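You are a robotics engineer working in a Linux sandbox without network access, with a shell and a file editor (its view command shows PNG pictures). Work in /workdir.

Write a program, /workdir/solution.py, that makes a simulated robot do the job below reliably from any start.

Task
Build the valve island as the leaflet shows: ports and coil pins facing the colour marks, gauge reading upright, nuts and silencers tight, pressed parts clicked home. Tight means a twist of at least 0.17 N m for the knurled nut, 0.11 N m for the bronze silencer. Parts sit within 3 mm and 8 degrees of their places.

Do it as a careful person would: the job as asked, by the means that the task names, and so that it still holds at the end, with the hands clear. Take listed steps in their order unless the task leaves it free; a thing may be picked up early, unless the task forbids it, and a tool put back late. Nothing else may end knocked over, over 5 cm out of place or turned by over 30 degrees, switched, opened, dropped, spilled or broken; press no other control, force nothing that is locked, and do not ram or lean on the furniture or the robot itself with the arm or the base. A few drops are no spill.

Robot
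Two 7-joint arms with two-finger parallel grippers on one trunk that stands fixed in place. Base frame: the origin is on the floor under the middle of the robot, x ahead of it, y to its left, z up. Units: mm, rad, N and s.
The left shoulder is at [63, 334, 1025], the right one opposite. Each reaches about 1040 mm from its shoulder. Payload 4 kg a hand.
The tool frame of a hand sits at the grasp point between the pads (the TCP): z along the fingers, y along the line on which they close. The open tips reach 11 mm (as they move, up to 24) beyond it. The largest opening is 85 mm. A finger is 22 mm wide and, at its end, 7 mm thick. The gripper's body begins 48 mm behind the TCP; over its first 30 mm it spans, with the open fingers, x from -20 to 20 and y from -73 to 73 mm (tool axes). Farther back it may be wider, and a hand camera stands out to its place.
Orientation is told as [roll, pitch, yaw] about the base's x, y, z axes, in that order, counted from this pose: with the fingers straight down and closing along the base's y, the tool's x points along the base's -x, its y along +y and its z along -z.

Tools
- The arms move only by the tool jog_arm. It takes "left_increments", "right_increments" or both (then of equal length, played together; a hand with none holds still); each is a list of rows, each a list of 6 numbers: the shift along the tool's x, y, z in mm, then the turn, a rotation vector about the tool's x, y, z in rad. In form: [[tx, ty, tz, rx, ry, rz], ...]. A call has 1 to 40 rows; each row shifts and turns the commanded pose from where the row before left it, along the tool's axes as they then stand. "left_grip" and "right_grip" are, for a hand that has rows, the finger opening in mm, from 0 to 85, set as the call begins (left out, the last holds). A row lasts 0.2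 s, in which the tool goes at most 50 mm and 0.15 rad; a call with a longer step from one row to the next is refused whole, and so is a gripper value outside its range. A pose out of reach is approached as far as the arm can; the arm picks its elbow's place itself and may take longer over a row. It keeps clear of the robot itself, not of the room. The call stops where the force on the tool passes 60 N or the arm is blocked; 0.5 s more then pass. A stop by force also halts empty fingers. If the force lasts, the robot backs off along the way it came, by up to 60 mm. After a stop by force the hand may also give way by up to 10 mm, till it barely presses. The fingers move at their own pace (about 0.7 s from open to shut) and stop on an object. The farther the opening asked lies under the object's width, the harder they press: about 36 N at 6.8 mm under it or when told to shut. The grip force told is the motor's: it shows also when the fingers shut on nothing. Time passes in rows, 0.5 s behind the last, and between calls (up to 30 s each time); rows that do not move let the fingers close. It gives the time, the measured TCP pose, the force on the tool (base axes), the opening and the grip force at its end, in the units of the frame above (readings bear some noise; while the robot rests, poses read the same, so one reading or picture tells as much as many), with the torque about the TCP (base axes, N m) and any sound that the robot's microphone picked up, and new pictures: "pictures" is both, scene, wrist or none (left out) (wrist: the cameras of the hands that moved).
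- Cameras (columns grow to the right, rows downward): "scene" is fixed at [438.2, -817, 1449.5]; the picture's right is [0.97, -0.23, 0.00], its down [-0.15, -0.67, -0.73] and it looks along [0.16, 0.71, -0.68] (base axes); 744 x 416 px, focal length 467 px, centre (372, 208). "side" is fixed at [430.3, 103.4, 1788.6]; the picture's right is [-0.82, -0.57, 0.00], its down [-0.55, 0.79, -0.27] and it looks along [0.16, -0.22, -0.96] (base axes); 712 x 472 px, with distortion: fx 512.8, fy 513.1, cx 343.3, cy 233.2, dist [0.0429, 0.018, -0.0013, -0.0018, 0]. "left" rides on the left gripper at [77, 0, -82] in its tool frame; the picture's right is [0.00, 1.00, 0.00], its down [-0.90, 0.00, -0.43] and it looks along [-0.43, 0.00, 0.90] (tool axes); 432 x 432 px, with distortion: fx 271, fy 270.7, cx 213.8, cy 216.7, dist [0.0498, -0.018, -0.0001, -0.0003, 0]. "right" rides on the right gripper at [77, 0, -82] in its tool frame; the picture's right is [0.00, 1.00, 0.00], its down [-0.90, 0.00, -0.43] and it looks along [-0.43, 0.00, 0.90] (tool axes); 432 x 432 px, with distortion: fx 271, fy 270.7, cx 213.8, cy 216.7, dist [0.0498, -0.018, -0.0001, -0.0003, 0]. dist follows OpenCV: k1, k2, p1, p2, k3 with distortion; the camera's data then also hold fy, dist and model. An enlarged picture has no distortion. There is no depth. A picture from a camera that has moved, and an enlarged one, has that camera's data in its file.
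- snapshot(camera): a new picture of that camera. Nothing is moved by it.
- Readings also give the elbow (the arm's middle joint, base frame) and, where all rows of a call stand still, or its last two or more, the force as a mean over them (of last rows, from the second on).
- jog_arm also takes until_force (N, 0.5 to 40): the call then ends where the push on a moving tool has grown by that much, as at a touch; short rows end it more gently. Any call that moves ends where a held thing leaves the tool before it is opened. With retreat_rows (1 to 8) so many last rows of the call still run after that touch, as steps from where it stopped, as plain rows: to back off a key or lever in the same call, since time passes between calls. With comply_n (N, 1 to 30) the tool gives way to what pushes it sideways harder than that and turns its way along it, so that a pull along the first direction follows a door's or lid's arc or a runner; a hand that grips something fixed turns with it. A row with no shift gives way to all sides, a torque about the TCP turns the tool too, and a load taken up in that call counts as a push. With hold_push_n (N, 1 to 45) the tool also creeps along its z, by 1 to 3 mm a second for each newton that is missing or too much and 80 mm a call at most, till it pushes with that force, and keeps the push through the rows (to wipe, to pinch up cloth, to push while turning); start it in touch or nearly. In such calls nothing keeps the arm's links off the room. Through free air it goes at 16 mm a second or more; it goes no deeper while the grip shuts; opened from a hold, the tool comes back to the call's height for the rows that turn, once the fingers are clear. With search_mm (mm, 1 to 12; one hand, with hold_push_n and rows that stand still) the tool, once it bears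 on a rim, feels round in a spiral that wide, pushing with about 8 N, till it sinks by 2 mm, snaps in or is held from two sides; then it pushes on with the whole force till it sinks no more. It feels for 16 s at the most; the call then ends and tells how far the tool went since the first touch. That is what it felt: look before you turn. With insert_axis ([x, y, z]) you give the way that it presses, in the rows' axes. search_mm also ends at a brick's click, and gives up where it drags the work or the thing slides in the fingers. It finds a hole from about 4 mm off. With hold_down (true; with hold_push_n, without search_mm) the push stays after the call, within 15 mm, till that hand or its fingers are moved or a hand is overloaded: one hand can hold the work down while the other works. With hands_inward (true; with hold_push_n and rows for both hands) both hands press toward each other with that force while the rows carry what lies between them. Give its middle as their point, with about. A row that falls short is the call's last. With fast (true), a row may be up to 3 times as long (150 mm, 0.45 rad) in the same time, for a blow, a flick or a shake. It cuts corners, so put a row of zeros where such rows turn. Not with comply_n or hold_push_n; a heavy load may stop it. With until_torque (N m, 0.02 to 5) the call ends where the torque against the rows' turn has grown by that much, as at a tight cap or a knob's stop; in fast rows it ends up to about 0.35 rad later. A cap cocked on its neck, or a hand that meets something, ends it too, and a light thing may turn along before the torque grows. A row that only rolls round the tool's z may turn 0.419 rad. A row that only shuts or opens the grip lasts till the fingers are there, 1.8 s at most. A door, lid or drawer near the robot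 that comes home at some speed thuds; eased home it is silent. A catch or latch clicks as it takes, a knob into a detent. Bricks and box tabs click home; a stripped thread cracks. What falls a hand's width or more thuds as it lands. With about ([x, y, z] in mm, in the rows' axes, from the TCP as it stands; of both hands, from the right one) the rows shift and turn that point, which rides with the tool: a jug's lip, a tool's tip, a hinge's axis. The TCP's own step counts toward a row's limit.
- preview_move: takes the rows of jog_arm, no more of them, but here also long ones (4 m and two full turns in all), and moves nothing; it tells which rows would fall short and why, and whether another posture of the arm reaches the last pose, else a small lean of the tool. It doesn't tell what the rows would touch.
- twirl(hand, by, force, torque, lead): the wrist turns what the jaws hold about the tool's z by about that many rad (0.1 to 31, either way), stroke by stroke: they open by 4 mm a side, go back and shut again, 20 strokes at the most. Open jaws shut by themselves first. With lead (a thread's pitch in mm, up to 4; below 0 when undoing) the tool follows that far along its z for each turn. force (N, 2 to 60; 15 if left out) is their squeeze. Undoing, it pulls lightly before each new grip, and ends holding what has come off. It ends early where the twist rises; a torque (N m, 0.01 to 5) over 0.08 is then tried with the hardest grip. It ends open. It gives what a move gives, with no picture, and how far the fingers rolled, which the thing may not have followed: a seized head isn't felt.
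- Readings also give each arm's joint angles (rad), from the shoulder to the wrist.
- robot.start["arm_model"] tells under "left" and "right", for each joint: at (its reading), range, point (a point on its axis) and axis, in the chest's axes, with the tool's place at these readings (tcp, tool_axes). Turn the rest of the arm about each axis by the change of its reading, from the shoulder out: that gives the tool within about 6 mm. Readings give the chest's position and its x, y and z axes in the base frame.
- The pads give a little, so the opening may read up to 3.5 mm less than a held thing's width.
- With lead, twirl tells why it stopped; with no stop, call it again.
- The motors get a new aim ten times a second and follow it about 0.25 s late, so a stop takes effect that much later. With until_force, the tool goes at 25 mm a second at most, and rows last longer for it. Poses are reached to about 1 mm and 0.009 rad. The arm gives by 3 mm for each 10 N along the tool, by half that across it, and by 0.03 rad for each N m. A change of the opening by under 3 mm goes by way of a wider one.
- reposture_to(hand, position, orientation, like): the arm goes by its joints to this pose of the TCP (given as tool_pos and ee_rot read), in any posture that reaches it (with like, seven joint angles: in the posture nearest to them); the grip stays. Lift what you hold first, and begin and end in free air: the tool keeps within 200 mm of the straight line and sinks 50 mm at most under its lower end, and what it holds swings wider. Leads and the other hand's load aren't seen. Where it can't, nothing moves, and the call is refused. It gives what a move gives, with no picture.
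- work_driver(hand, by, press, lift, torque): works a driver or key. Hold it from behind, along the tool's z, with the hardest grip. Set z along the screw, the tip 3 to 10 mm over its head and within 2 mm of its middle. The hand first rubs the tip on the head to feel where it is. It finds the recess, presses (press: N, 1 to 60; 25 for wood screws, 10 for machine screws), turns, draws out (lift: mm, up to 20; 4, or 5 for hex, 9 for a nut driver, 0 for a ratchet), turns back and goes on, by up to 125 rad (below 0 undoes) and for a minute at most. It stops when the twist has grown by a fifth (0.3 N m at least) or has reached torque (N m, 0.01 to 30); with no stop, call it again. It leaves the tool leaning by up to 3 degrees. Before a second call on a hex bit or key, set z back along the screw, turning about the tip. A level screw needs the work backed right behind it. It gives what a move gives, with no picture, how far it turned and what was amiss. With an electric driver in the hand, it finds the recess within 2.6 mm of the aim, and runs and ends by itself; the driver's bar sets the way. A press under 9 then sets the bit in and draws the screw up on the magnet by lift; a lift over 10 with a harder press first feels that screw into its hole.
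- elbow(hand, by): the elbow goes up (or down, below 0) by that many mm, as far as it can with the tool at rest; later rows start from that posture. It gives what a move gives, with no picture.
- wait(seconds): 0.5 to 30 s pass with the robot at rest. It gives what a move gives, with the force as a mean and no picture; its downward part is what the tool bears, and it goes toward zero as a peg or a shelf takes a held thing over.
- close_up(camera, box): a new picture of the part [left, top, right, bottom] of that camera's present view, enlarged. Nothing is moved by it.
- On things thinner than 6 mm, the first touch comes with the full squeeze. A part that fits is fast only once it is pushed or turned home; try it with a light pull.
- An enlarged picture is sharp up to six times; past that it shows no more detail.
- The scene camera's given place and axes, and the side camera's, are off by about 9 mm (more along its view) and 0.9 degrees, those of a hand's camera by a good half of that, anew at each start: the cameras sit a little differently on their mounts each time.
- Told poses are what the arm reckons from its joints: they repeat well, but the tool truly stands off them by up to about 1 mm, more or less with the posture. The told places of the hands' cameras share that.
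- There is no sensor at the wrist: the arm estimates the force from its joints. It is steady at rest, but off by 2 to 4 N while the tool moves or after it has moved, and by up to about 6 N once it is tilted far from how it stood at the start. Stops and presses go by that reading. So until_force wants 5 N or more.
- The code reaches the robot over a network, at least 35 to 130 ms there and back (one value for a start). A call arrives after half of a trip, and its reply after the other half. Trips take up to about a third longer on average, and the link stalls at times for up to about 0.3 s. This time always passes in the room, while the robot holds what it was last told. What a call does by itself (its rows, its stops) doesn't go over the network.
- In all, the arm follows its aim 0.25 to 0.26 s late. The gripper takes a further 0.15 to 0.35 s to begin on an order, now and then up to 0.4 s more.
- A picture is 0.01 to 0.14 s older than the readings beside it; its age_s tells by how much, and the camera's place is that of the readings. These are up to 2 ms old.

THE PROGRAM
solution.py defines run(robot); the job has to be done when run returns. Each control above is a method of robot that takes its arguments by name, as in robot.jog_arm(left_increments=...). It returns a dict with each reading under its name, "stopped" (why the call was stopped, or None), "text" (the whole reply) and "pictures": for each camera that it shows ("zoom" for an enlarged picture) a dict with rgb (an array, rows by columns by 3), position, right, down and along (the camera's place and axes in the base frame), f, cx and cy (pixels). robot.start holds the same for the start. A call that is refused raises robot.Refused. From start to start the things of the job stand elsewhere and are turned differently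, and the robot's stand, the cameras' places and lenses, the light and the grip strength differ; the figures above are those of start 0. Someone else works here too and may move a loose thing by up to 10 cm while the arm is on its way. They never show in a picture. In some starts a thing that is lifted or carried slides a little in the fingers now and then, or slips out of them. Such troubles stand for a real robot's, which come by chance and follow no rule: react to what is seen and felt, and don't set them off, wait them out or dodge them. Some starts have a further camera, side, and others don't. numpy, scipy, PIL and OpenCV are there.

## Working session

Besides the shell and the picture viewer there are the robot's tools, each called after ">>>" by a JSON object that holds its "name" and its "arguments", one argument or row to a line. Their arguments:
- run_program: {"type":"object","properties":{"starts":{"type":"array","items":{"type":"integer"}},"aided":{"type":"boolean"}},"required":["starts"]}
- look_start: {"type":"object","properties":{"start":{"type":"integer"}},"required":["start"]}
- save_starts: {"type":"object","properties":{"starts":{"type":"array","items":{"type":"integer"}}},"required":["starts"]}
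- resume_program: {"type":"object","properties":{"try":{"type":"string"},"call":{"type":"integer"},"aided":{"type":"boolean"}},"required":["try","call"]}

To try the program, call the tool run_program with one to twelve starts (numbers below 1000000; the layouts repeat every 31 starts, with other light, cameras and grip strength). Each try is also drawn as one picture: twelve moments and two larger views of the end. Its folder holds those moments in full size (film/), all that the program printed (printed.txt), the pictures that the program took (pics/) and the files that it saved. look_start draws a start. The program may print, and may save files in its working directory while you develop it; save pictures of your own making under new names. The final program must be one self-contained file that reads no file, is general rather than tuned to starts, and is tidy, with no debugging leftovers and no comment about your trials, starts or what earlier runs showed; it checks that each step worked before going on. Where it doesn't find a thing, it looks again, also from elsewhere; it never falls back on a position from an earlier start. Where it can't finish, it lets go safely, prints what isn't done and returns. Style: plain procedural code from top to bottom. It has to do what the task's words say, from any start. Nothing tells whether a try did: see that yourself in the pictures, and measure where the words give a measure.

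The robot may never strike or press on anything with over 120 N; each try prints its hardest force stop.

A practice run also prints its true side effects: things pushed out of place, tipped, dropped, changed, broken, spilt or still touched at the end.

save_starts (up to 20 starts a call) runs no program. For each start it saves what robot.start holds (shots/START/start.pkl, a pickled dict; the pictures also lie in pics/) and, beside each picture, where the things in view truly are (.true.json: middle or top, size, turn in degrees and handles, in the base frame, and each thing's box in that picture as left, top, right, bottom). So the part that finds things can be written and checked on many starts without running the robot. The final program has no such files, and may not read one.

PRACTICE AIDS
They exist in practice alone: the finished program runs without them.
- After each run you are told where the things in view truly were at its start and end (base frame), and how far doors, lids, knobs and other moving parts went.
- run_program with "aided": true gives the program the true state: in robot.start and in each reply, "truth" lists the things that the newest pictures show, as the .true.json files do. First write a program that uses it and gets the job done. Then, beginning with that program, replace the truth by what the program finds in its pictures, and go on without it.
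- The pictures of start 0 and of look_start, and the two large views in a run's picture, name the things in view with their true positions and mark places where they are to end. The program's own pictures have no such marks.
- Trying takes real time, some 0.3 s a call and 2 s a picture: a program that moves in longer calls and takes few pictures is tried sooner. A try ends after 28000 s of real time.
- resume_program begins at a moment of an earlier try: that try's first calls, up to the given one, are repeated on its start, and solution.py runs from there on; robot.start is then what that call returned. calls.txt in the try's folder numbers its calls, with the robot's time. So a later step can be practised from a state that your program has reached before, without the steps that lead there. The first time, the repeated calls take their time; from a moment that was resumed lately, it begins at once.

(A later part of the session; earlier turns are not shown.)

```bash
cd /workdir && cat src/00_head.py src/10_geometry.py src/20_models.py src/30_arms.py
```

```text
"""Builds the valve island: valves and plate, coils, nuts, silencers, then gauge and coupling.

Lengths are in mm. A pose is a 4 x 4 matrix, in the base frame unless said otherwise.
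"""
from functools import lru_cache

import cv2
import numpy as np
from numpy.linalg import inv, norm
from scipy.optimize import least_squares
from scipy.spatial.transform import Rotation

HANDS = ("left", "right")
SIDE = {"left": 1, "right": -1}

# All that is known of the robot and the bench; filled in as the job goes on.
world = {}


def note(*a): pass
# ---------------------------------------------------------------- geometry

def shift(x=0.0, y=0.0, z=0.0):
    pose = np.eye(4)
    pose[:3, 3] = x, y, z
    return pose


def turn(axis, degrees):
    """A turn about the x, y or z axis."""
    i, j = {"x": (1, 2), "y": (2, 0), "z": (0, 1)}[axis]
    c, s = np.cos(np.radians(degrees)), np.sin(np.radians(degrees))
    pose = np.eye(4)
    pose[i, i], pose[i, j], pose[j, i], pose[j, j] = c, -s, s, c
    return pose


def twist(six):
    """A shift and a rotation vector as one pose."""
    pose = shift(*six[:3])
    pose[:3, :3] = cv2.Rodrigues(np.array(six[3:6], float))[0]
    return pose


def untwist(pose):
    return np.r_[pose[:3, 3], Rotation.from_matrix(pose[:3, :3]).as_rotvec()]


def apply(pose, points):
    return np.asarray(points, float) @ pose[:3, :3].T + pose[:3, 3]


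def unit(vectors):
    return vectors / np.maximum(norm(vectors, axis=-1, keepdims=True), 1e-9)


def solid(lower, upper, colour, smooth=False):
    """The convex body between two rings of corners, with points sampled along its edges."""
    n = len(lower)
    corners = np.vstack([lower, upper])
    ahead = np.roll(np.arange(n), -1)
    axis = upper.mean(0) - lower.mean(0)
    normals = unit(np.vstack([np.cross(lower[ahead] - lower, upper - lower), -axis, axis]))
    offsets = np.sum(normals * np.vstack([lower, lower[0], upper[0]]), 1)
    samples = []
    for i, j in enumerate(ahead):
        for a, b, other, soft in ((i, j, n, False), (n + i, n + j, n + 1, False), (j, n + j, j, smooth)):
            edge = corners[b] - corners[a]
            count = int(np.ceil(norm(edge) / 1.5 - 0.2))
            for k in range(count):
                samples.append(np.r_[corners[a] + edge * (k + 0.5) / count, unit(edge),
                                     normals[i], normals[other], soft])
    return {"corners": corners, "normals": normals, "offsets": offsets, "colour": colour,
            "edges": np.array(samples)}


def box(x0, x1, y0, y1, z0, z1, colour=None):
    ring = np.array([[x0, y0, 0], [x1, y0, 0], [x1, y1, 0], [x0, y1, 0]], float)
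    return solid(ring + [0, 0, z0], ring + [0, 0, z1], colour)


def drum(r0, r1, z0, z1, colour=None, at=np.eye(4), sides=24):
    """A cylinder or cone about the z axis of the pose 'at'."""
    angles = np.arange(sides) * 2 * np.pi / sides
    ring = np.c_[np.cos(angles), np.sin(angles), np.zeros(sides)]
    return solid(apply(at, ring * r0 + [0, 0, z0]), apply(at, ring * r1 + [0, 0, z1]), colour, sides > 6)


def placed(solids, pose):
    """The solids' corners and faces once they stand at a pose."""
    result = []
    for body in solids:
        normals = body["normals"] @ pose[:3, :3].T
        result.append({"corners": apply(pose, body["corners"]), "normals": normals,
                       "offsets": body["offsets"] + normals @ pose[:3, 3], "colour": body["colour"]})
    return result


def moved(body, offset):
    """A solid shifted by an offset, edges and all."""
    return {**placed([body], shift(*offset))[0], "edges": body["edges"] + np.r_[offset, np.zeros(10)]}


def corners_of(solids):
    return np.vstack([body["corners"] for body in solids])


def tilt_of(pose):
    return np.degrees(np.arccos(np.clip(pose[..., 2, 2], -1, 1)))


def hidden(points, eye, solids, shrink=0.2):
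    """Which points one of the solids hides from the eye."""
    result = np.zeros(len(points), bool)
    for body in solids:
        outside = points @ body["normals"].T - body["offsets"] + shrink
        rate = (eye - points) @ body["normals"].T + 1e-9
        crossing = -outside / rate
        enters = np.where(rate < 0, crossing, 0).max(1)
        leaves = np.where(rate > 0, crossing, 1).min(1)
        result |= enters < leaves
    return result
# ---------------------------------------------------------------- the things

# The manifold's frame lies on its top at the middle station; x points away from the colour marks.
BENCH_HEIGHT = 740.0
MANIFOLD_HEIGHT = 36.0
STATIONS = (108.0, 54.0, 0.0, -54.0, -108.0)
EXHAUST_PORTS = ((26.0, -162.0), (-26.0, -162.0))
GAUGE_PORT = (26.0, -220.0)
AIR_PORT = (-30.0, -220.0)
VALVE_COLOURS = ("red", "yellow", "green", "blue")


# A part's frame lies under its middle or bore, and is turned like the manifold's once it is fitted.
def valve_solids(colour):
    solids = [box(-30, 30, -15, 15, 0, 9.5), box(-29.7, 29.7, -14.7, 14.7, 9.5, 27.8, colour),
              drum(4.5, 4.5, 28, 58, at=shift(8)), drum(4, 4, 58, 69.5, at=shift(8)),
              drum(3, 3, 27.8, 28, at=shift(-23.3))]
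    for side in (-1, 1):
        port = shift(0, 7 * side, 18) @ turn("y", -90)
        solids += [drum(5, 5, 30, 37.3, at=port), drum(5, 5, 37.3, 39.3, at=port),
                   box(-8, 20, 13 * side - 1.2, 13 * side + 1.2, 27.8, 30, colour)]
    return solids


SOLIDS = {
    **{colour + " valve": valve_solids(colour) for colour in VALVE_COLOURS},
    "plate": [box(-30, 30, -15, 15, 0, 15.8, "black"), drum(2.8, 2.8, -0.1, 0, "black", shift(21)),
              drum(2.8, 2.8, -0.1, 0, "black", shift(-21))],
    "coil": [box(-16, 12, -11, 11, 0, 30, "black"), drum(5, 5, 30, 30.1, "black"), drum(5, 5, -0.1, 0, "black"),
             box(-26, -16, -3.2, 3.2, 23.2, 24), box(-26, -16, 5.1, 5.9, 7.7, 14), box(-26, -16, -5.9, -5.1, 7.7, 14)],
    "nut": [drum(12.1, 12.1, 3, 14.6, "yellow"), drum(10, 10, 0, 3, "yellow"),
            drum(4.3, 4.3, 14.9, 15), drum(4.3, 4.3, -0.1, 0)],
    "silencer": [drum(9.8, 8.4, 16.5, 43.3, "bronze"), drum(10.7, 10.7, 8, 16.5, "yellow"),
                 drum(6.3, 6.3, 0, 8, "yellow")],
    "coupling": [drum(11.5, 11.5, 25.5, 45.3, "blue"), drum(10.2, 10.2, 14, 25.5), drum(5, 5, 0, 14),
                 drum(9, 9, 45.3, 52), drum(5.4, 5.4, 52, 52.1, "blue")],
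    "gauge": [drum(20, 20, 22, 42, "black"), drum(18.3, 18.3, 42, 42.1, "white"), drum(7, 7, 14, 22), drum(5, 5, 0, 14)],
}


KEY_COLOUR = {**{colour + " valve": colour for colour in VALVE_COLOURS}, "plate": "black", "coil": "black",
              "nut": "yellow", "silencer": "bronze", "coupling": "blue", "gauge": "white"}
COUNT = {kind: {"coil": 4, "nut": 4, "silencer": 2}.get(kind, 1) for kind in SOLIDS}
ROUND = ("nut", "silencer", "coupling", "gauge")
DIAL_HEIGHT = 42.0
NEEDLE_HEADING = 135.0      # where the gauge's needle rests when its dial reads upright

# What is fixed to the bench, in the manifold's frame.
BENCH = box(-278, 226, -651, 545, -37, -36)
MANIFOLD = box(-52, 52, -250, 135, -36, 0)
BLOCK = box(-48, 67, -432, -317, -36, -16)
SCREW_TABS = [box(24, 46, -265, 151, -36, -31), box(-46, -24, -265, 151, -36, -31), box(-1, 20, -446, -303, -36, -31)]
MANIFOLD_PAINTED = ([box(-53, -43, -121, 121, -14, 0)],
                    [drum(9, 9, 0, 2, at=shift(*port)) for port in (GAUGE_PORT, AIR_PORT)],
                    [box(-15, 15, station - 9, station + 9, -1, 0) for station in STATIONS])
WALL = box(224, 400, -800, 700, -36, 900)

# The leaflet's frame lies at the middle of its lower edge, its z running up the sheet.
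LEAFLET_LEAN = 15.0
LEAFLET = box(0, 3, -210, 210, 0, 303)
LEAFLET_PRINT = box(0, 1, -205, 205, 40, 303)
LEAFLET_FOOT = placed([box(0, 121, -210, 210, 0, 3)], turn("y", -LEAFLET_LEAN))[0]


# The steps of the leaflet, in its order: each part and its place in the manifold's frame.
STEPS = ([(colour + " valve", (0, y, 0)) for colour, y in zip(VALVE_COLOURS, STATIONS)]
         + [("plate", (0, STATIONS[4], 0))]
         + [("coil", (8, y, 28)) for y in STATIONS[:4]]
         + [("nut", (8, y, 58)) for y in STATIONS[:4]]
         + [("silencer", (*port, -7.7)) for port in EXHAUST_PORTS]
         + [("gauge", (*GAUGE_PORT, -12)), ("coupling", (*AIR_PORT, -12))])

# How far above its place a part meets the rim of its pins, stem or port, and how far once it has entered.
ENTRY = {"valve": (8.0, 4.5), "plate": (8.0, 4.5), "coil": (42.0, 30.0), "nut": (12.0, 9.8),
         "silencer": (8.0, 6.8), "gauge": (13.5, 9.0), "coupling": (13.5, 9.0)}

# For screwing: opening and fingertip height while rolling, rounds that it takes, fingertip height while
# tightening, and the twist that counts as tight (N m).
THREADS = {"nut": {"opening": 26.5, "rolling": 7.5, "rounds": 24, "tightening": 7.0, "twist": 0.17},
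           "silencer": {"opening": 21.0, "rolling": 28.5, "rounds": 16, "tightening": 14.7, "twist": 0.11}}
FIRST_TURN = 40     # degrees that start a thread before the part is let go

# What the manifold's top shows round the places of the parts.
LANDMARKS = ([box(-15, 15, y - 9, y + 9, 0, 0.1) for y in STATIONS]
             + [drum(3, 3, 0.1, 0.2, at=shift(x, y)) for x in (-9, 0, 9) for y in STATIONS]
             + [drum(6.5, 6.5, 0, 0.1, at=shift(*port)) for port in EXHAUST_PORTS]
             + [drum(radius, radius, top - 0.1, top, at=shift(*port))
                for radius, top in ((9, 1.4), (5.2, 1.5)) for port in (GAUGE_PORT, AIR_PORT)])


def middle_of(kind):
    """The middle of a part's coloured body."""
    return next(body for body in SOLIDS[kind] if body["colour"])["corners"].mean(0)


def fingertip(opening):
    """How far the fingertips reach beyond the TCP."""
    return np.sqrt(57.15 ** 2 - (opening / 2 - 5) ** 2) - 32.8


def slab(half_width, lower, upper):
    """A body of one width between two cuts, each given as (from y, to y, z)."""
    rings = [np.array([[-half_width, y0, z], [half_width, y0, z], [half_width, y1, z], [-half_width, y1, z]], float)
             for y0, y1, z in (lower, upper)]
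    return solid(*rings, None)


def finger_solids(opening):
    """Both fingers in the tool's frame: pad, back, knuckle and links."""
    tip, y = fingertip(opening), opening / 2
    finger = [box(-11, 11, y, y + 7.3, tip - 38, tip), slab(8, (y, y + 14, tip - 33), (y, y + 12, tip - 9)),
              slab(13.5, (y + 2, y + 28, tip - 44), (y + 2, y + 14, tip - 33)),
              slab(19.5, (5, 21, -77), (y + 1, y + 15, tip - 38)),
              slab(13.5, (40, 73, -78), (y + 14, y + 28, tip - 44))]
    return finger + placed(finger, turn("z", 180))


# The rest of the hand: palm, cable box, camera, the wrist's own camera; and rings round the last link.
HAND_BOXES = [box(-32, 32, -68, 68, -95, -72), box(-56, -37, -20, 20, -118, -82), box(37, 97, -17, 17, -118, -80),
              box(40, 85, -47, 47, -170, -138)]
HAND_RINGS = corners_of([drum(46, 50, z, z - 15, sides=14) for z in range(-95, -380, -30)])
# ---------------------------------------------------------------- arms

FINGERS_DOWN = turn("x", 180)       # the hand's camera is on the side away from the robot
WRIST_BEHIND_TCP = 309.5
CAMERA_LEAN = 25.5
CAMERA_MOUNT = shift(77, 0, -82) @ turn("y", -CAMERA_LEAN) @ turn("z", 90)


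def command(name, **arguments):
    reply = getattr(world["robot"], name)(**arguments)
    if "left_tool_pos" in reply:
        world["reading"] = reply
    return reply


def reading(hand, name):
    return np.array(world["reading"][hand + "_" + name], float)


def tool_pose(hand):
    roll, pitch, yaw = np.degrees(reading(hand, "ee_rot"))
    return shift(*reading(hand, "tool_pos")) @ turn("z", yaw) @ turn("y", pitch) @ turn("x", roll) @ turn("y", 180)


def aimed(point, heading, lean):
    """The tool at a point, its fingers leaning toward a heading, its camera on top."""
    return shift(*point) @ turn("z", heading) @ turn("y", -lean) @ FINGERS_DOWN


def shoulder(hand):
    return np.array([60.0, 330.0 * SIDE[hand], 1025.0])


def bearing(hand, point):
    way = np.asarray(point)[..., :2] - shoulder(hand)[:2]
    return np.degrees(np.arctan2(way[..., 1], way[..., 0]))


def wrapped(degrees):
    return (degrees + 180) % 360 - 180


def wrist(poses):
    return poses[..., :3, 3] - WRIST_BEHIND_TCP * poses[..., :3, 2]


def heading_of(poses):
    """Where the tool's camera would point to if the tool were set upright."""
    axes = poses[..., :3, :3] * [1, -1, -1]
    return np.degrees(np.arctan2(axes[..., 1, 0] - axes[..., 0, 1], axes[..., 0, 0] + axes[..., 1, 1]))


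def coordinates(hand, pose, about=0.0):
    """Place, lean and heading, the heading counted so that no move crosses the last joint's stop."""
    middle = bearing(hand, wrist(pose)) + about
    heading = middle + wrapped(heading_of(pose) - middle)
    lean = untwist(pose @ FINGERS_DOWN @ turn("z", -heading))
    return np.r_[pose[:3, 3], lean[3:], heading]


def path_through(hand, poses, mm, rad, about=0.0):
    """The poses, with steps of at most mm and rad filled in between."""
    stages = [coordinates(hand, poses[0], about)]
    for pose in poses[1:]:
        first = stages[-1]
        way = coordinates(hand, pose) - first
        count = int(np.ceil(max(norm(way[:3]) / mm, (norm(way[3:6]) + abs(np.radians(way[6]))) / rad) - 1e-6))
        stages += [first + way * (i + 1) / count for i in range(count)]
    return [twist(stage) @ turn("z", stage[6]) @ FINGERS_DOWN for stage in stages]


def rows_of(path):
    return [untwist(inv(a) @ b).tolist() for a, b in zip(path, path[1:])]


def rows_through(hand, poses, mm=45.0, rad=0.13):
    """The rows that take the tool from where it is through the poses."""
    last_joint = np.degrees(reading(hand, "joint angles")[6])
    return rows_of(path_through(hand, [tool_pose(hand), *poses], mm, rad, -SIDE[hand] * last_joint / 2))


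def jog(hand, rows, grip=None, **options):
    if grip is not None:
        options[hand + "_grip"] = float(np.clip(grip, 0, 85))
    for first in range(0, len(rows), 40):
        reply = command("jog_arm", **{hand + "_increments": rows[first:first + 40]}, **options)
        if reply["stopped"]:
            break
    return reply


def still(count):
    return [[0.0] * 6] * count


def error_to(hand, pose):
    """How far the tool is from a pose, in mm and degrees."""
    error = untwist(inv(tool_pose(hand)) @ pose)
    return norm(error[:3]), np.degrees(norm(error[3:]))


def move(hand, *poses, mm=45.0, rad=0.13, grip=None, within=3.0):
    """Goes through the poses and trims the last one. Tells whether the tool got there."""
    reply = jog(hand, rows_through(hand, poses, mm, rad) + still(1), grip)
    for _ in range(4):
        off, askew = error_to(hand, poses[-1])
        if reply["stopped"] or off > 25 or askew > 10 or (off < within and askew < within):
            break
        reply = jog(hand, rows_through(hand, poses[-1:], 10.0) + still(1))
    off, askew = error_to(hand, poses[-1])
    return not reply["stopped"] and off < 3 and askew < 3


def viewpoint(point, distance, heading, lean=CAMERA_LEAN):
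    """The tool pose from which the hand's camera looks straight at a point."""
    camera = aimed([0, 0, 0], heading, lean) @ CAMERA_MOUNT
    return aimed(np.asarray(point) - apply(camera, [0, 0, distance]), heading, lean)


def rest_pose(hand):
    return aimed([450, 400 * SIDE[hand], 1000], 0, 5)
```

```bash
cd /workdir && cat src/40_pictures.py src/42_edges.py src/45_manifold.py src/50_finding.py
```

```text
# ---------------------------------------------------------------- pictures

FAINT_EDGE = 0.6        # a step in tone that counts as half an edge


def tones(rgb):
    """The picture smoothed and evenly exposed, with its dark tones spread."""
    return np.sqrt(cv2.GaussianBlur(np.float32(rgb * (120 / max(np.median(rgb), 1))), (0, 0), 0.7))


def photograph(hand, point=None, radius=0.0):
    """A picture from a hand's camera: its whole view, or enlarged round a point."""
    lens = world["lens"][hand]
    size = lens["rgb"].shape[0]
    frame = [0, 0, size, size]
    if point is not None:
        x, y, z = apply(inv(tool_pose(hand) @ CAMERA_MOUNT @ world["mount error"][hand]), point)
        half = np.clip(lens["f"] * radius / z, size / 12, size / 2)
        u, v = np.clip([lens["cx"] + lens["f"] * x / z, lens["cy"] + lens["f"] * y / z], half, size - half)
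        frame = [int(u - half), int(v - half), int(u - half) + int(2 * half), int(v - half) + int(2 * half)]
    shot = command("close_up", camera=hand, box=frame)["pictures"]["zoom"]
    told = shift(*shot["position"])
    told[:3, :3] = np.c_[shot["right"], shot["down"], shot["along"]]
    return {"rgb": shot["rgb"], "f": shot["f"], "centre": np.array([shot["cx"], shot["cy"]]) - 0.5,
            "tones": tones(shot["rgb"]), "told": told, "camera": told @ world["mount error"][hand],
            "tool": tool_pose(hand), "fingers": placed(finger_solids(reading(hand, "width")), tool_pose(hand))}


def project(picture, points):
    local = (np.asarray(points, float) - picture["camera"][:3, 3]) @ picture["camera"][:3, :3]
    return picture["centre"] + picture["f"] * local[..., :2] / np.maximum(local[..., 2:], 1.0)


def on_level(picture, pixels, z):
    """Where the rays through pixels meet a level plane."""
    flat = (np.asarray(pixels, float) - picture["centre"]) / picture["f"]
    rays = np.concatenate([flat, np.ones_like(flat[..., :1])], -1) @ picture["camera"][:3, :3].T
    eye = picture["camera"][:3, 3]
    return eye + rays * (z - eye[2]) / rays[..., 2:]


def sample(image, pixels):
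    pixels = pixels.astype(np.float32)
    return cv2.remap(image, pixels[..., 0], pixels[..., 1], cv2.INTER_LINEAR)


def grid(half_x, half_y, step):
    """Points of the plane z = 0, with x along the rows and y along the columns."""
    x, y = np.meshgrid(np.arange(-half_x, half_x + step / 2, step),
                       np.arange(-half_y, half_y + step / 2, step), indexing="ij")
    return np.dstack([x, y, np.zeros_like(x)])


def best_match(image, pattern):
    """How well the pattern fits at best, and how many rows and columns off the middle it does."""
    scores = np.nan_to_num(cv2.matchTemplate(image, pattern, cv2.TM_CCOEFF_NORMED))
    inner = scores[1:-1, 1:-1]
    i, j = np.add(np.unravel_index(inner.argmax(), inner.shape), 1)
    offset = []
    for (a, b, c), index, size in ((scores[i - 1:i + 2, j], i, scores.shape[0]),
                                   (scores[i, j - 1:j + 2], j, scores.shape[1])):
        offset.append(index - (size - 1) / 2 + np.clip((c - a) / (4 * b - 2 * a - 2 * c + 1e-9), -1, 1))
    return float(scores[i, j]), np.array(offset)
def silhouette(picture, solids, grow=0):
    """The pixels that the solids cover."""
    mask = np.zeros(picture["rgb"].shape[:2], np.uint8)
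    for body in solids:
        corners = body["corners"]
        depth = apply(inv(picture["camera"]), corners)[:, 2] - 10
        if depth.min() < 0:
            cuts = [a + (b - a) * da / (da - db) for a, da in zip(corners, depth) if da > 0
                    for b, db in zip(corners, depth) if db < 0]
            corners = np.vstack([corners[depth > 0], *cuts])
        if len(corners):
            hull = cv2.convexHull(np.round(16 * project(picture, corners)).astype(np.int32))
            cv2.fillConvexPoly(mask, hull, 1, cv2.LINE_8, 4)
    return cv2.dilate(mask, disc(grow)) > 0


def disc(radius):
    return (norm(grid(int(radius), int(radius), 1), axis=2) <= radius + 0.3).astype(np.uint8)


def outline(picture, solids, pose, screens):
    """Points of the edges that show, the edges' directions, and the share that no screen hides."""
    eye = apply(inv(pose), picture["camera"][:3, 3])
    edges = np.vstack([body["edges"] for body in solids])
    first, second = (np.sum((eye - edges[:, :3]) * edges[:, k:k + 3], 1) > 0 for k in (6, 9))
    edges = edges[(first != second) | (first & (edges[:, 12] == 0))]
    edges = edges[~hidden(edges[:, :3], eye, solids)]
    points = apply(pose, edges[:, :3])
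    pixels = project(picture, points)
    shows = (pixels > 3).all(1) & (pixels < len(picture["rgb"]) - 4).all(1)
    shows &= ~hidden(points + 3 * unit(picture["camera"][:3, 3] - points), picture["camera"][:3, 3], screens, -1.5)
    return points[shows], edges[shows, 3:6] @ pose[:3, :3].T, shows.mean()


def fit_edges(picture, solids, pose, screens, frame, play, reaches=(4.0, 2.0, 1.0)):
    """Draws a thing's pose to the edges in a picture.

    'play' is how far it may shift along and turn about the frame's axes (mm, degrees). Gives the
    pose, the share of its edges that the picture bears out, and the share that is in view.
    """
    stiffness = np.diag(1 / np.maximum(np.r_[play[:3], np.radians(play[3:])], 1e-4) ** 2)
    pixel = apply(inv(picture["camera"]), frame[:3, 3])[2] / picture["f"]
    step = max(pixel / 2, 0.15)
    guess, change, score, share = pose, np.zeros(6), 0.0, 0.0
    for reach in reaches:
        points, directions, share = outline(picture, solids, pose, screens)
        if len(points) < 15:
            return guess, 0.0, share
        pixels = project(picture, points)
        along = (project(picture, points + 0.1 * directions) - pixels) * 10 * pixel
        across = unit(along)[:, ::-1] * [1, -1]
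        offsets = step * np.arange(-int(2 * reach / step) - 9, int(2 * reach / step) + 10)
        profiles = sample(picture["tones"], pixels[:, None] + across[:, None] * offsets[:, None] / pixel)
        slopes = norm(profiles[:, 4:] - profiles[:, :-4], axis=2)
        before, slopes, after = slopes[:, :-2], slopes[:, 1:-1], slopes[:, 2:]
        peaks = (slopes > before) & (slopes >= after)
        offsets = offsets[3:-3] + peaks * step * (after - before) / (4 * slopes - 2 * before - 2 * after + 1e-6)
        sharp = slopes - cv2.erode(slopes, np.ones((1, 13), np.uint8))
        strength = peaks * sharp ** 2 / (sharp ** 2 + FAINT_EDGE ** 2)
        rates = np.stack([np.sum((project(picture, apply(frame @ twist(nudge) @ inv(frame), points)) - pixels)
                                 * across, 1) for nudge in 1e-3 * np.eye(6)], 1) * 1e3 * pixel
        lengths, begun = norm(along, axis=1), change
        for width in np.geomspace(reach, max(reach * 0.4, 0.7 * pixel), 6):
            misses = offsets - (rates @ (change - begun))[:, None]
            votes = strength * np.exp(-0.5 * (misses / width) ** 2)
            weights = votes * (lengths / (votes.sum(1) + 0.3))[:, None] / (0.5 + width) ** 2
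            change = change + np.linalg.solve((rates.T * weights.sum(1)) @ rates + stiffness,
                                              rates.T @ np.sum(weights * misses, 1) - stiffness @ change)
        pose = frame @ twist(change) @ inv(frame) @ guess
        score = float(votes.max(1) @ lengths / lengths.sum())
    return pose, score, share
# ---------------------------------------------------------------- the manifold, and the cameras' true mounts

def manifold_paint(points):
    """The colours of the manifold's top at points of its frame."""
    x, y = points[..., 0], points[..., 1]
    paint = np.empty(points.shape, np.float32)
    paint[:] = 100, 104, 110
    paint[(abs(x) < 52) & (y < 135) & (y > -251)] = 140, 140, 136
    marks = [(175, 55, 50), (190, 155, 45), (45, 130, 70), (55, 85, 165), (45, 45, 45)]
    for station, mark in zip(STATIONS, marks):
        paint[(abs(x) < 15) & (abs(y - station) < 9)] = 40
        paint[(abs(x + 48) < 4.5) & (abs(y - station) < 12)] = mark
        for dot in (-9, 0, 9):
            paint[np.hypot(x - dot, y - station) < 3] = 88
    for port in (GAUGE_PORT, AIR_PORT):
        paint[abs(np.hypot(x - port[0], y - port[1]) - 7) < 2] = 75, 145, 195
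    return paint


def spot_manifold(picture):
    """The manifold's rough pose in a picture from above, and how well it fits."""
    middle = on_level(picture, picture["centre"], BENCH_HEIGHT + MANIFOLD_HEIGHT)
    pattern = cv2.blur(manifold_paint(grid(60, 204, 3) + [0, -58, 0]), (2, 2))
    image = cv2.blur(picture["rgb"].astype(np.float32), (3, 3))
    found = []
    for heading in range(-60, 61, 2):
        frame = shift(*middle) @ turn("z", heading)
        score, offset = best_match(sample(image, project(picture, apply(frame, grid(300, 330, 3)))), pattern)
        found.append((score, frame @ shift(3 * offset[0], 3 * offset[1] + 58)))
    return max(found, key=lambda item: item[0])


def spot_gaskets(picture, manifold, reach):
    """The stations whose gaskets show, each with the pixel of its middle."""
    pattern = cv2.GaussianBlur(manifold_paint(grid(18, 13, 0.25))[..., 1], (0, 0), 1.5)
    grey = picture["rgb"].mean(2).astype(np.float32)
    seen = []
    for station in STATIONS:
        frame = manifold @ shift(y=station)
        patch = sample(grey, project(picture, apply(frame, grid(18 + reach, 13 + reach, 0.25))))
        score, offset = best_match(patch, pattern)
        if score > (0.8 if reach > 5 else 0.92):
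            seen.append((station, project(picture, apply(frame, np.r_[offset * 0.25, 0]))))
    return seen


def solve_mount(pictures, manifold):
    """The camera's error on its mount, the manifold's pose and the misfit that is left, in mm."""
    def poses(values):
        return twist(values[:6]), manifold @ shift(*values[6:9]) @ turn("z", values[9])

    def misfits(values, sightings):
        error, pose = poses(values)
        result = [values[:6] / [60, 60, 60, 0.1, 0.1, 0.1], values[8:9]]
        for picture, station, pixel in sightings:
            point = apply(pose, [0, station, 0])
            scale = norm(point - picture["told"][:3, 3]) / picture["f"]
            result.append((project({**picture, "camera": picture["told"] @ error}, point) - pixel) * scale)
        return np.concatenate(result)

    values = np.zeros(10)
    for reach in (22, 8, 2):
        error, pose = poses(values)
        sightings = [(picture, *seen) for picture in pictures
                     for seen in spot_gaskets({**picture, "camera": picture["told"] @ error}, pose, reach)]
        if len(sightings) < 8:
            return error, pose, np.inf
        solution = least_squares(misfits, values, args=(sightings,), loss="soft_l1", f_scale=0.5, x_scale="jac")
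        values = solution.x
    return (*poses(values), float(np.std(solution.fun[7:])))
# ---------------------------------------------------------------- finding the things

LEAST_SCORE = 0.22
SURE_SCORE = 0.34
DBG=0


def find_leaflet(pictures):
    """The leaflet's pose: where its white margin stands out most from what is round it."""
    along = np.linspace(-200, 200, 21)
    rim = [[0, y, 1] for y in along] + [[0, 210 * side, z] for side in (-1, 1) for z in range(8, 70, 6)]
    inward = np.array([[0, 0, 4.0]] * len(along) + [[0, -2.5 * np.sign(y), 0] for _, y, _ in rim[len(along):]])
    best = world["bench"] @ shift(100, -52, -MANIFOLD_HEIGHT)
    for span, count in ((30.0, 10), (3.0, 3)):
        steps = np.linspace(-span, span, 2 * count + 1)
        poses = np.array([best @ shift(x, y) @ turn("z", a / 5) for x in steps for y in 1.3 * steps for a in steps])
        sheets = poses @ turn("y", LEAFLET_LEAN)
        contrast = np.zeros(len(poses))
        for picture in pictures:
            grey = picture["tones"].mean(2)
            inside, outside = (sample(grey, project(picture, (rim + side * inward) @ sheets[:, :3, :3].transpose(0, 2, 1)
                                                    + sheets[:, None, :3, 3])) for side in (1, -1))
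            contrast += np.sum(np.clip(inside - outside, -1, 3) * (inside * outside > 10), 1)
        best = poses[contrast.argmax()]
    return best @ turn("y", LEAFLET_LEAN)


def fixtures():
    return placed([MANIFOLD, BLOCK], world["bench"]) + placed([LEAFLET], world["leaflet"])


def screens_near(point, own=None):
    """What may stand between a camera and a part at this point."""
    near = [part for part in world["parts"] if part is not own and norm(part["pose"][:3, 3] - point) < 130]
    return fixtures() + [body for part in near for body in solids_of(part)[:4]]


def solids_of(part):
    return placed(SOLIDS[part["kind"]], part["pose"])


def colour_maps(picture):
    """For each colour of the parts: 1 where it shows, 0 where not, 1/2 where a fixed thing has it too."""
    bench, leaflet = world["bench"], world["leaflet"]
    fingers = silhouette(picture, picture["fingers"], 7)
    pale = silhouette(picture, fixtures() + placed([LEAFLET_FOOT], leaflet), 2)
    elsewhere = ~silhouette(picture, placed([BENCH], bench))
    elsewhere = cv2.dilate(elsewhere.astype(np.uint8), disc(5)) > 0
    printed = silhouette(picture, placed([LEAFLET_PRINT], leaflet))
    marks, rings, gaskets = (silhouette(picture, placed(solids, bench), 2) for solids in MANIFOLD_PAINTED)
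    known = {"white": pale, "black": marks | gaskets | fingers, "blue": marks | rings}

    rgb = picture["tones"] ** 2
    bare = ~(fingers | pale | elsewhere)
    rgb = rgb / np.median(rgb[bare] if bare.sum() > 2000 else rgb[~fingers], 0) * np.float32([0.96, 1.0, 1.06])
    hue, saturation, value = cv2.split(cv2.cvtColor(rgb, cv2.COLOR_RGB2HSV))
    bare = np.float32(bare & (saturation < 0.25) & (value > 0.7) & (value < 1.8))
    value /= (cv2.blur(value * bare, (91, 91)) + 0.02) / (cv2.blur(bare, (91, 91)) + 0.02)
    shows = {"white": (value > 1.22) & (saturation < 0.2),
             "red": (abs(wrapped(hue)) < 16) & (saturation > 0.35),
             "bronze": (hue > 18) & (hue < 40) & (saturation > 0.25),
             "yellow": (hue >= 40) & (hue < 70) & (saturation > 0.2),
             "green": (hue > 110) & (hue < 175) & (saturation > 0.27),
             "blue": (hue > 205) & (hue < 240) & (saturation > 0.35),
             "black": np.clip((0.72 - value) / 0.33, 0, 1.1) * (saturation < 0.3)}
    return {colour: np.float32(mask * np.where(known.get(colour, marks) | printed | elsewhere, 0.5, 1))
            for colour, mask in shows.items()}


def settled(kind, pose, level):
    """The pose raised or lowered till the part rests on a level."""
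    return shift(z=level - apply(pose, corners_of(SOLIDS[kind]))[:, 2].min()) @ pose


def attitudes(kind, upright, step=12):
    """The ways in which a part can stand, or else lie or lean."""
    if upright:
        tilts = [np.eye(4)]
    elif kind in ROUND:
        tilts = [turn("y", angle) for angle in ((90, 180) if kind == "nut" else (30, 60, 90, 180))]
    else:
        tilts = [turn("x", 90), turn("x", -90), turn("y", 90)] + [turn("x", 180)] * (kind in ("coil", "plate"))
    return [turn("z", heading) @ tilt for tilt in tilts
            for heading in ([0] if kind in ROUND and abs(tilt[2, 2]) > 0.99 else range(0, 360, step))]


def stencil(window, kind, pose):
    """1 where the part shows its key colour and -1 round that, scaled so that a full match sums to 1."""
    mask = np.zeros(window["rgb"].shape[:2], np.uint8)
    for body in sorted(placed(SOLIDS[kind], pose), key=lambda body: body["corners"][:, 2].mean()):
        hull = cv2.convexHull(np.round(16 * project(window, body["corners"])).astype(np.int32))
        cv2.fillConvexPoly(mask, hull, int(body["colour"] == KEY_COLOUR[kind]), cv2.LINE_8, 4)
    ring = cv2.dilate(mask, np.ones((5, 5), np.uint8)) - mask
    return np.float32(mask / max(mask.sum(), 100) - 0.6 * ring / max(ring.sum(), 1))


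def window_on(picture, point, half):
    """A square of the picture round a point, at one pixel to the mm."""
    f = apply(inv(picture["camera"]), point)[2]
    window = {"camera": picture["camera"], "f": f, "centre": np.zeros(2), "rgb": grid(half, half, 1)}
    window["centre"] = half - project(window, point)
    window["pixels"] = picture["centre"] + (window["rgb"][..., 1::-1] + half - window["centre"]) * picture["f"] / f
    return window


def read_needle(picture, pose):
    """The gauge's pose, turned about its stem as its red needle shows."""
    angles = np.radians(np.arange(360))[:, None]
    radii = np.arange(4.0, 13.0, 0.5)
    dial = np.dstack([radii * np.cos(angles), radii * np.sin(angles), np.full((360, len(radii)), DIAL_HEIGHT)])
    redness = (sample(picture["tones"], project(picture, apply(pose, dial))) @ [1, -0.55, -0.55]).mean(1)
    redness = sum(np.roll(redness, step) * (6 - abs(step)) for step in range(-5, 6))
    return pose @ turn("z", redness.argmax() - NEEDLE_HEADING)


def examine(picture, maps, kind, pose, level, screens, reaches=(4.0, 2.0, 1.0)):
    """Fits a part that rests near this pose, and scores it by its edges and colour."""
    sway = 10 * (kind in ROUND and 10 < tilt_of(pose) < 80)
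    pose, edges, share = fit_edges(picture, SOLIDS[kind], pose, screens, shift(*apply(pose, middle_of(kind))),
                                   [6, 6, 0, sway, sway, 12], reaches)
    if kind in ROUND:
        heading = np.degrees(np.arctan2(pose[1, 2], pose[0, 2])) if abs(pose[2, 2]) < 0.999 else 0
        pose = shift(*pose[:3, 3]) @ turn("z", heading) @ turn("y", tilt_of(pose))
    pose = settled(kind, pose, level)
    if kind == "gauge":
        pose = read_needle(picture, pose)
    window = window_on(picture, apply(pose, middle_of(kind)), 45)
    colour = float(np.sum(stencil(window, kind, pose) * sample(maps[KEY_COLOUR[kind]], window["pixels"])))
    return {"kind": kind, "pose": pose, "level": level, "score": edges * max(colour, 0), "share": share,
            "range": window["f"], "fitted": False, "edges": edges, "dbg": (edges, colour)}


def guesses_for(picture, maps, kind, pixel, level, upright):
    """Poses of a part that match the patch of colour at a pixel, the best first."""
    point = on_level(picture, pixel, level + (middle_of(kind)[2] if upright else 15))
    half = 42 if kind == "plate" or "valve" in kind else 28
    small, large = window_on(picture, point, half), window_on(picture, point, half + 24)
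    patch = sample(maps[KEY_COLOUR[kind]], large["pixels"])
    guesses = []
    for attitude in attitudes(kind, upright):
        pose = settled(kind, attitude, level)
        middle = apply(pose, middle_of(kind))
        pose = shift(*on_level(picture, pixel, middle[2]) - middle) @ pose
        middle = apply(pose, middle_of(kind))
        _, score, _, corner = cv2.minMaxLoc(cv2.matchTemplate(patch, stencil(small, kind, pose), cv2.TM_CCORR))
        guesses.append((score, shift(*on_level(large, project(small, middle) + corner, middle[2]) - middle) @ pose))
    guesses.sort(key=lambda guess: -guess[0])
    return [pose for score, pose in guesses[:12 if upright else 40] if score > max(0.35, 0.75 * guesses[0][0])]


def identify(picture, maps, kinds, pixel, upright):
    """The part that best explains a patch of colour."""
    levels = [BENCH_HEIGHT]
    for body in fixtures()[:2]:
        top = body["corners"][:, 2].max()
        if (body["normals"][:4] @ on_level(picture, pixel, top + 15) < body["offsets"][:4]).all():
            levels.append(top)
    screens = picture["fingers"] + screens_near(on_level(picture, pixel, BENCH_HEIGHT))
    rough = [examine(picture, maps, kind, pose, level, screens, (3.0,)) for kind in kinds for level in levels
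             for pose in guesses_for(picture, maps, kind, pixel, level, upright)]
    rough = sorted((part for part in rough if part["share"] > 0.5), key=lambda part: -part["score"])
    found = [examine(picture, maps, part["kind"], part["pose"], part["level"], screens) for part in rough[:4]]
    found = [part for part in found if upright or tilt_of(part["pose"]) > 12]
    return max(found, key=lambda part: part["score"], default={"score": 0.0})


def worth(part):
    """How far a sighting can be trusted."""
    return part["score"] * part["share"] / np.sqrt(part["range"])


def take_stock(picture, thorough=True):
    """Brings the list of loose parts up to date with what a picture shows."""
    maps = colour_maps(picture)
    doubted = []
    for part in [part for part in world["parts"] if not part["fitted"]]:
        screens = picture["fingers"] + screens_near(part["pose"][:3, 3], part)
        if outline(picture, SOLIDS[part["kind"]], part["pose"], screens)[2] > 0.75 * part["share"]:
            seen = examine(picture, maps, part["kind"], part["pose"], part["level"], screens)
            if seen["score"] > SURE_SCORE and seen["edges"] > 0.5:
                if worth(seen) > 0.9 * worth(part) or norm(centre_of(seen) - centre_of(part)) > 4:
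                    part.update(seen)
            elif seen["edges"] < 0.5 and (seen["range"] < 1.3 * part["range"] or seen["score"] < 0.3 * LEAST_SCORE):
                forget(part)
                doubted += [max(part, seen, key=worth)] * (seen["score"] > LEAST_SCORE or seen["edges"] > 0.4)
    add_new_parts(picture, maps, thorough)
    for part in doubted:
        rivals = [other for other in world["parts"] if norm(centre_of(part) - centre_of(other)) < 20]
        if all(worth(part) > worth(other) for other in rivals):
            for other in rivals:
                forget(other)
            world["parts"].append(part)
    for kind in SOLIDS:
        ranked = sorted(parts_of(kind), key=lambda part: -part["score"])
        for part in ranked[COUNT[kind]:]:
            if part["score"] < SURE_SCORE:
                forget(part)


def parts_of(kind):
    return [part for part in world["parts"] if part["kind"] == kind]


def add_new_parts(picture, maps, thorough):
    """Explains the patches of colour that no known part accounts for."""
    explained = silhouette(picture, [body for part in world["parts"] for body in solids_of(part)], 4)
    border = np.pad(np.zeros(np.subtract(explained.shape, 24), bool), 12, constant_values=True)
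    blind = silhouette(picture, picture["fingers"], 10) | border
    blur = 4 * picture["f"] / (picture["camera"][2, 3] - BENCH_HEIGHT)
    for colour in maps:
        kinds = [kind for kind in SOLIDS if KEY_COLOUR[kind] == colour]
        fresh = maps[colour] ** 2 * ~explained
        seeds = (cv2.GaussianBlur(fresh, (0, 0), blur) - 0.6 * cv2.blur(fresh, (int(14 * blur),) * 2)) * ~blind
        while seeds.max() > 0.35:
            maps[colour][explained] = np.minimum(maps[colour][explained], 0.25)
            pixel = cv2.minMaxLoc(seeds)[3]
            cv2.circle(seeds, pixel, int(5 * blur), 0, -1)
            part = identify(picture, maps, kinds, pixel, True)
            if thorough and part["score"] < 0.45:
                lacking = [kind for kind in kinds
                           if sum(other["score"] > SURE_SCORE for other in parts_of(kind)) < COUNT[kind]]
                lying = identify(picture, maps, lacking, pixel, False)
                part = lying if lying["score"] > 1.15 * part["score"] else part
            if DBG: print('   seed', colour, pixel, part["score"] and (part["kind"], round(part["score"], 2), np.round(part["dbg"], 2), round(part["share"], 2), round(tilt_of(part["pose"]))))
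            if part["score"] > LEAST_SCORE:
                world["parts"].append(part)
                explained |= silhouette(picture, solids_of(part), 4)
                seeds[explained] = 0


def centre_of(part):
    return apply(part["pose"], middle_of(part["kind"]))


def forget(part):
    world["parts"] = [other for other in world["parts"] if other is not part]
```

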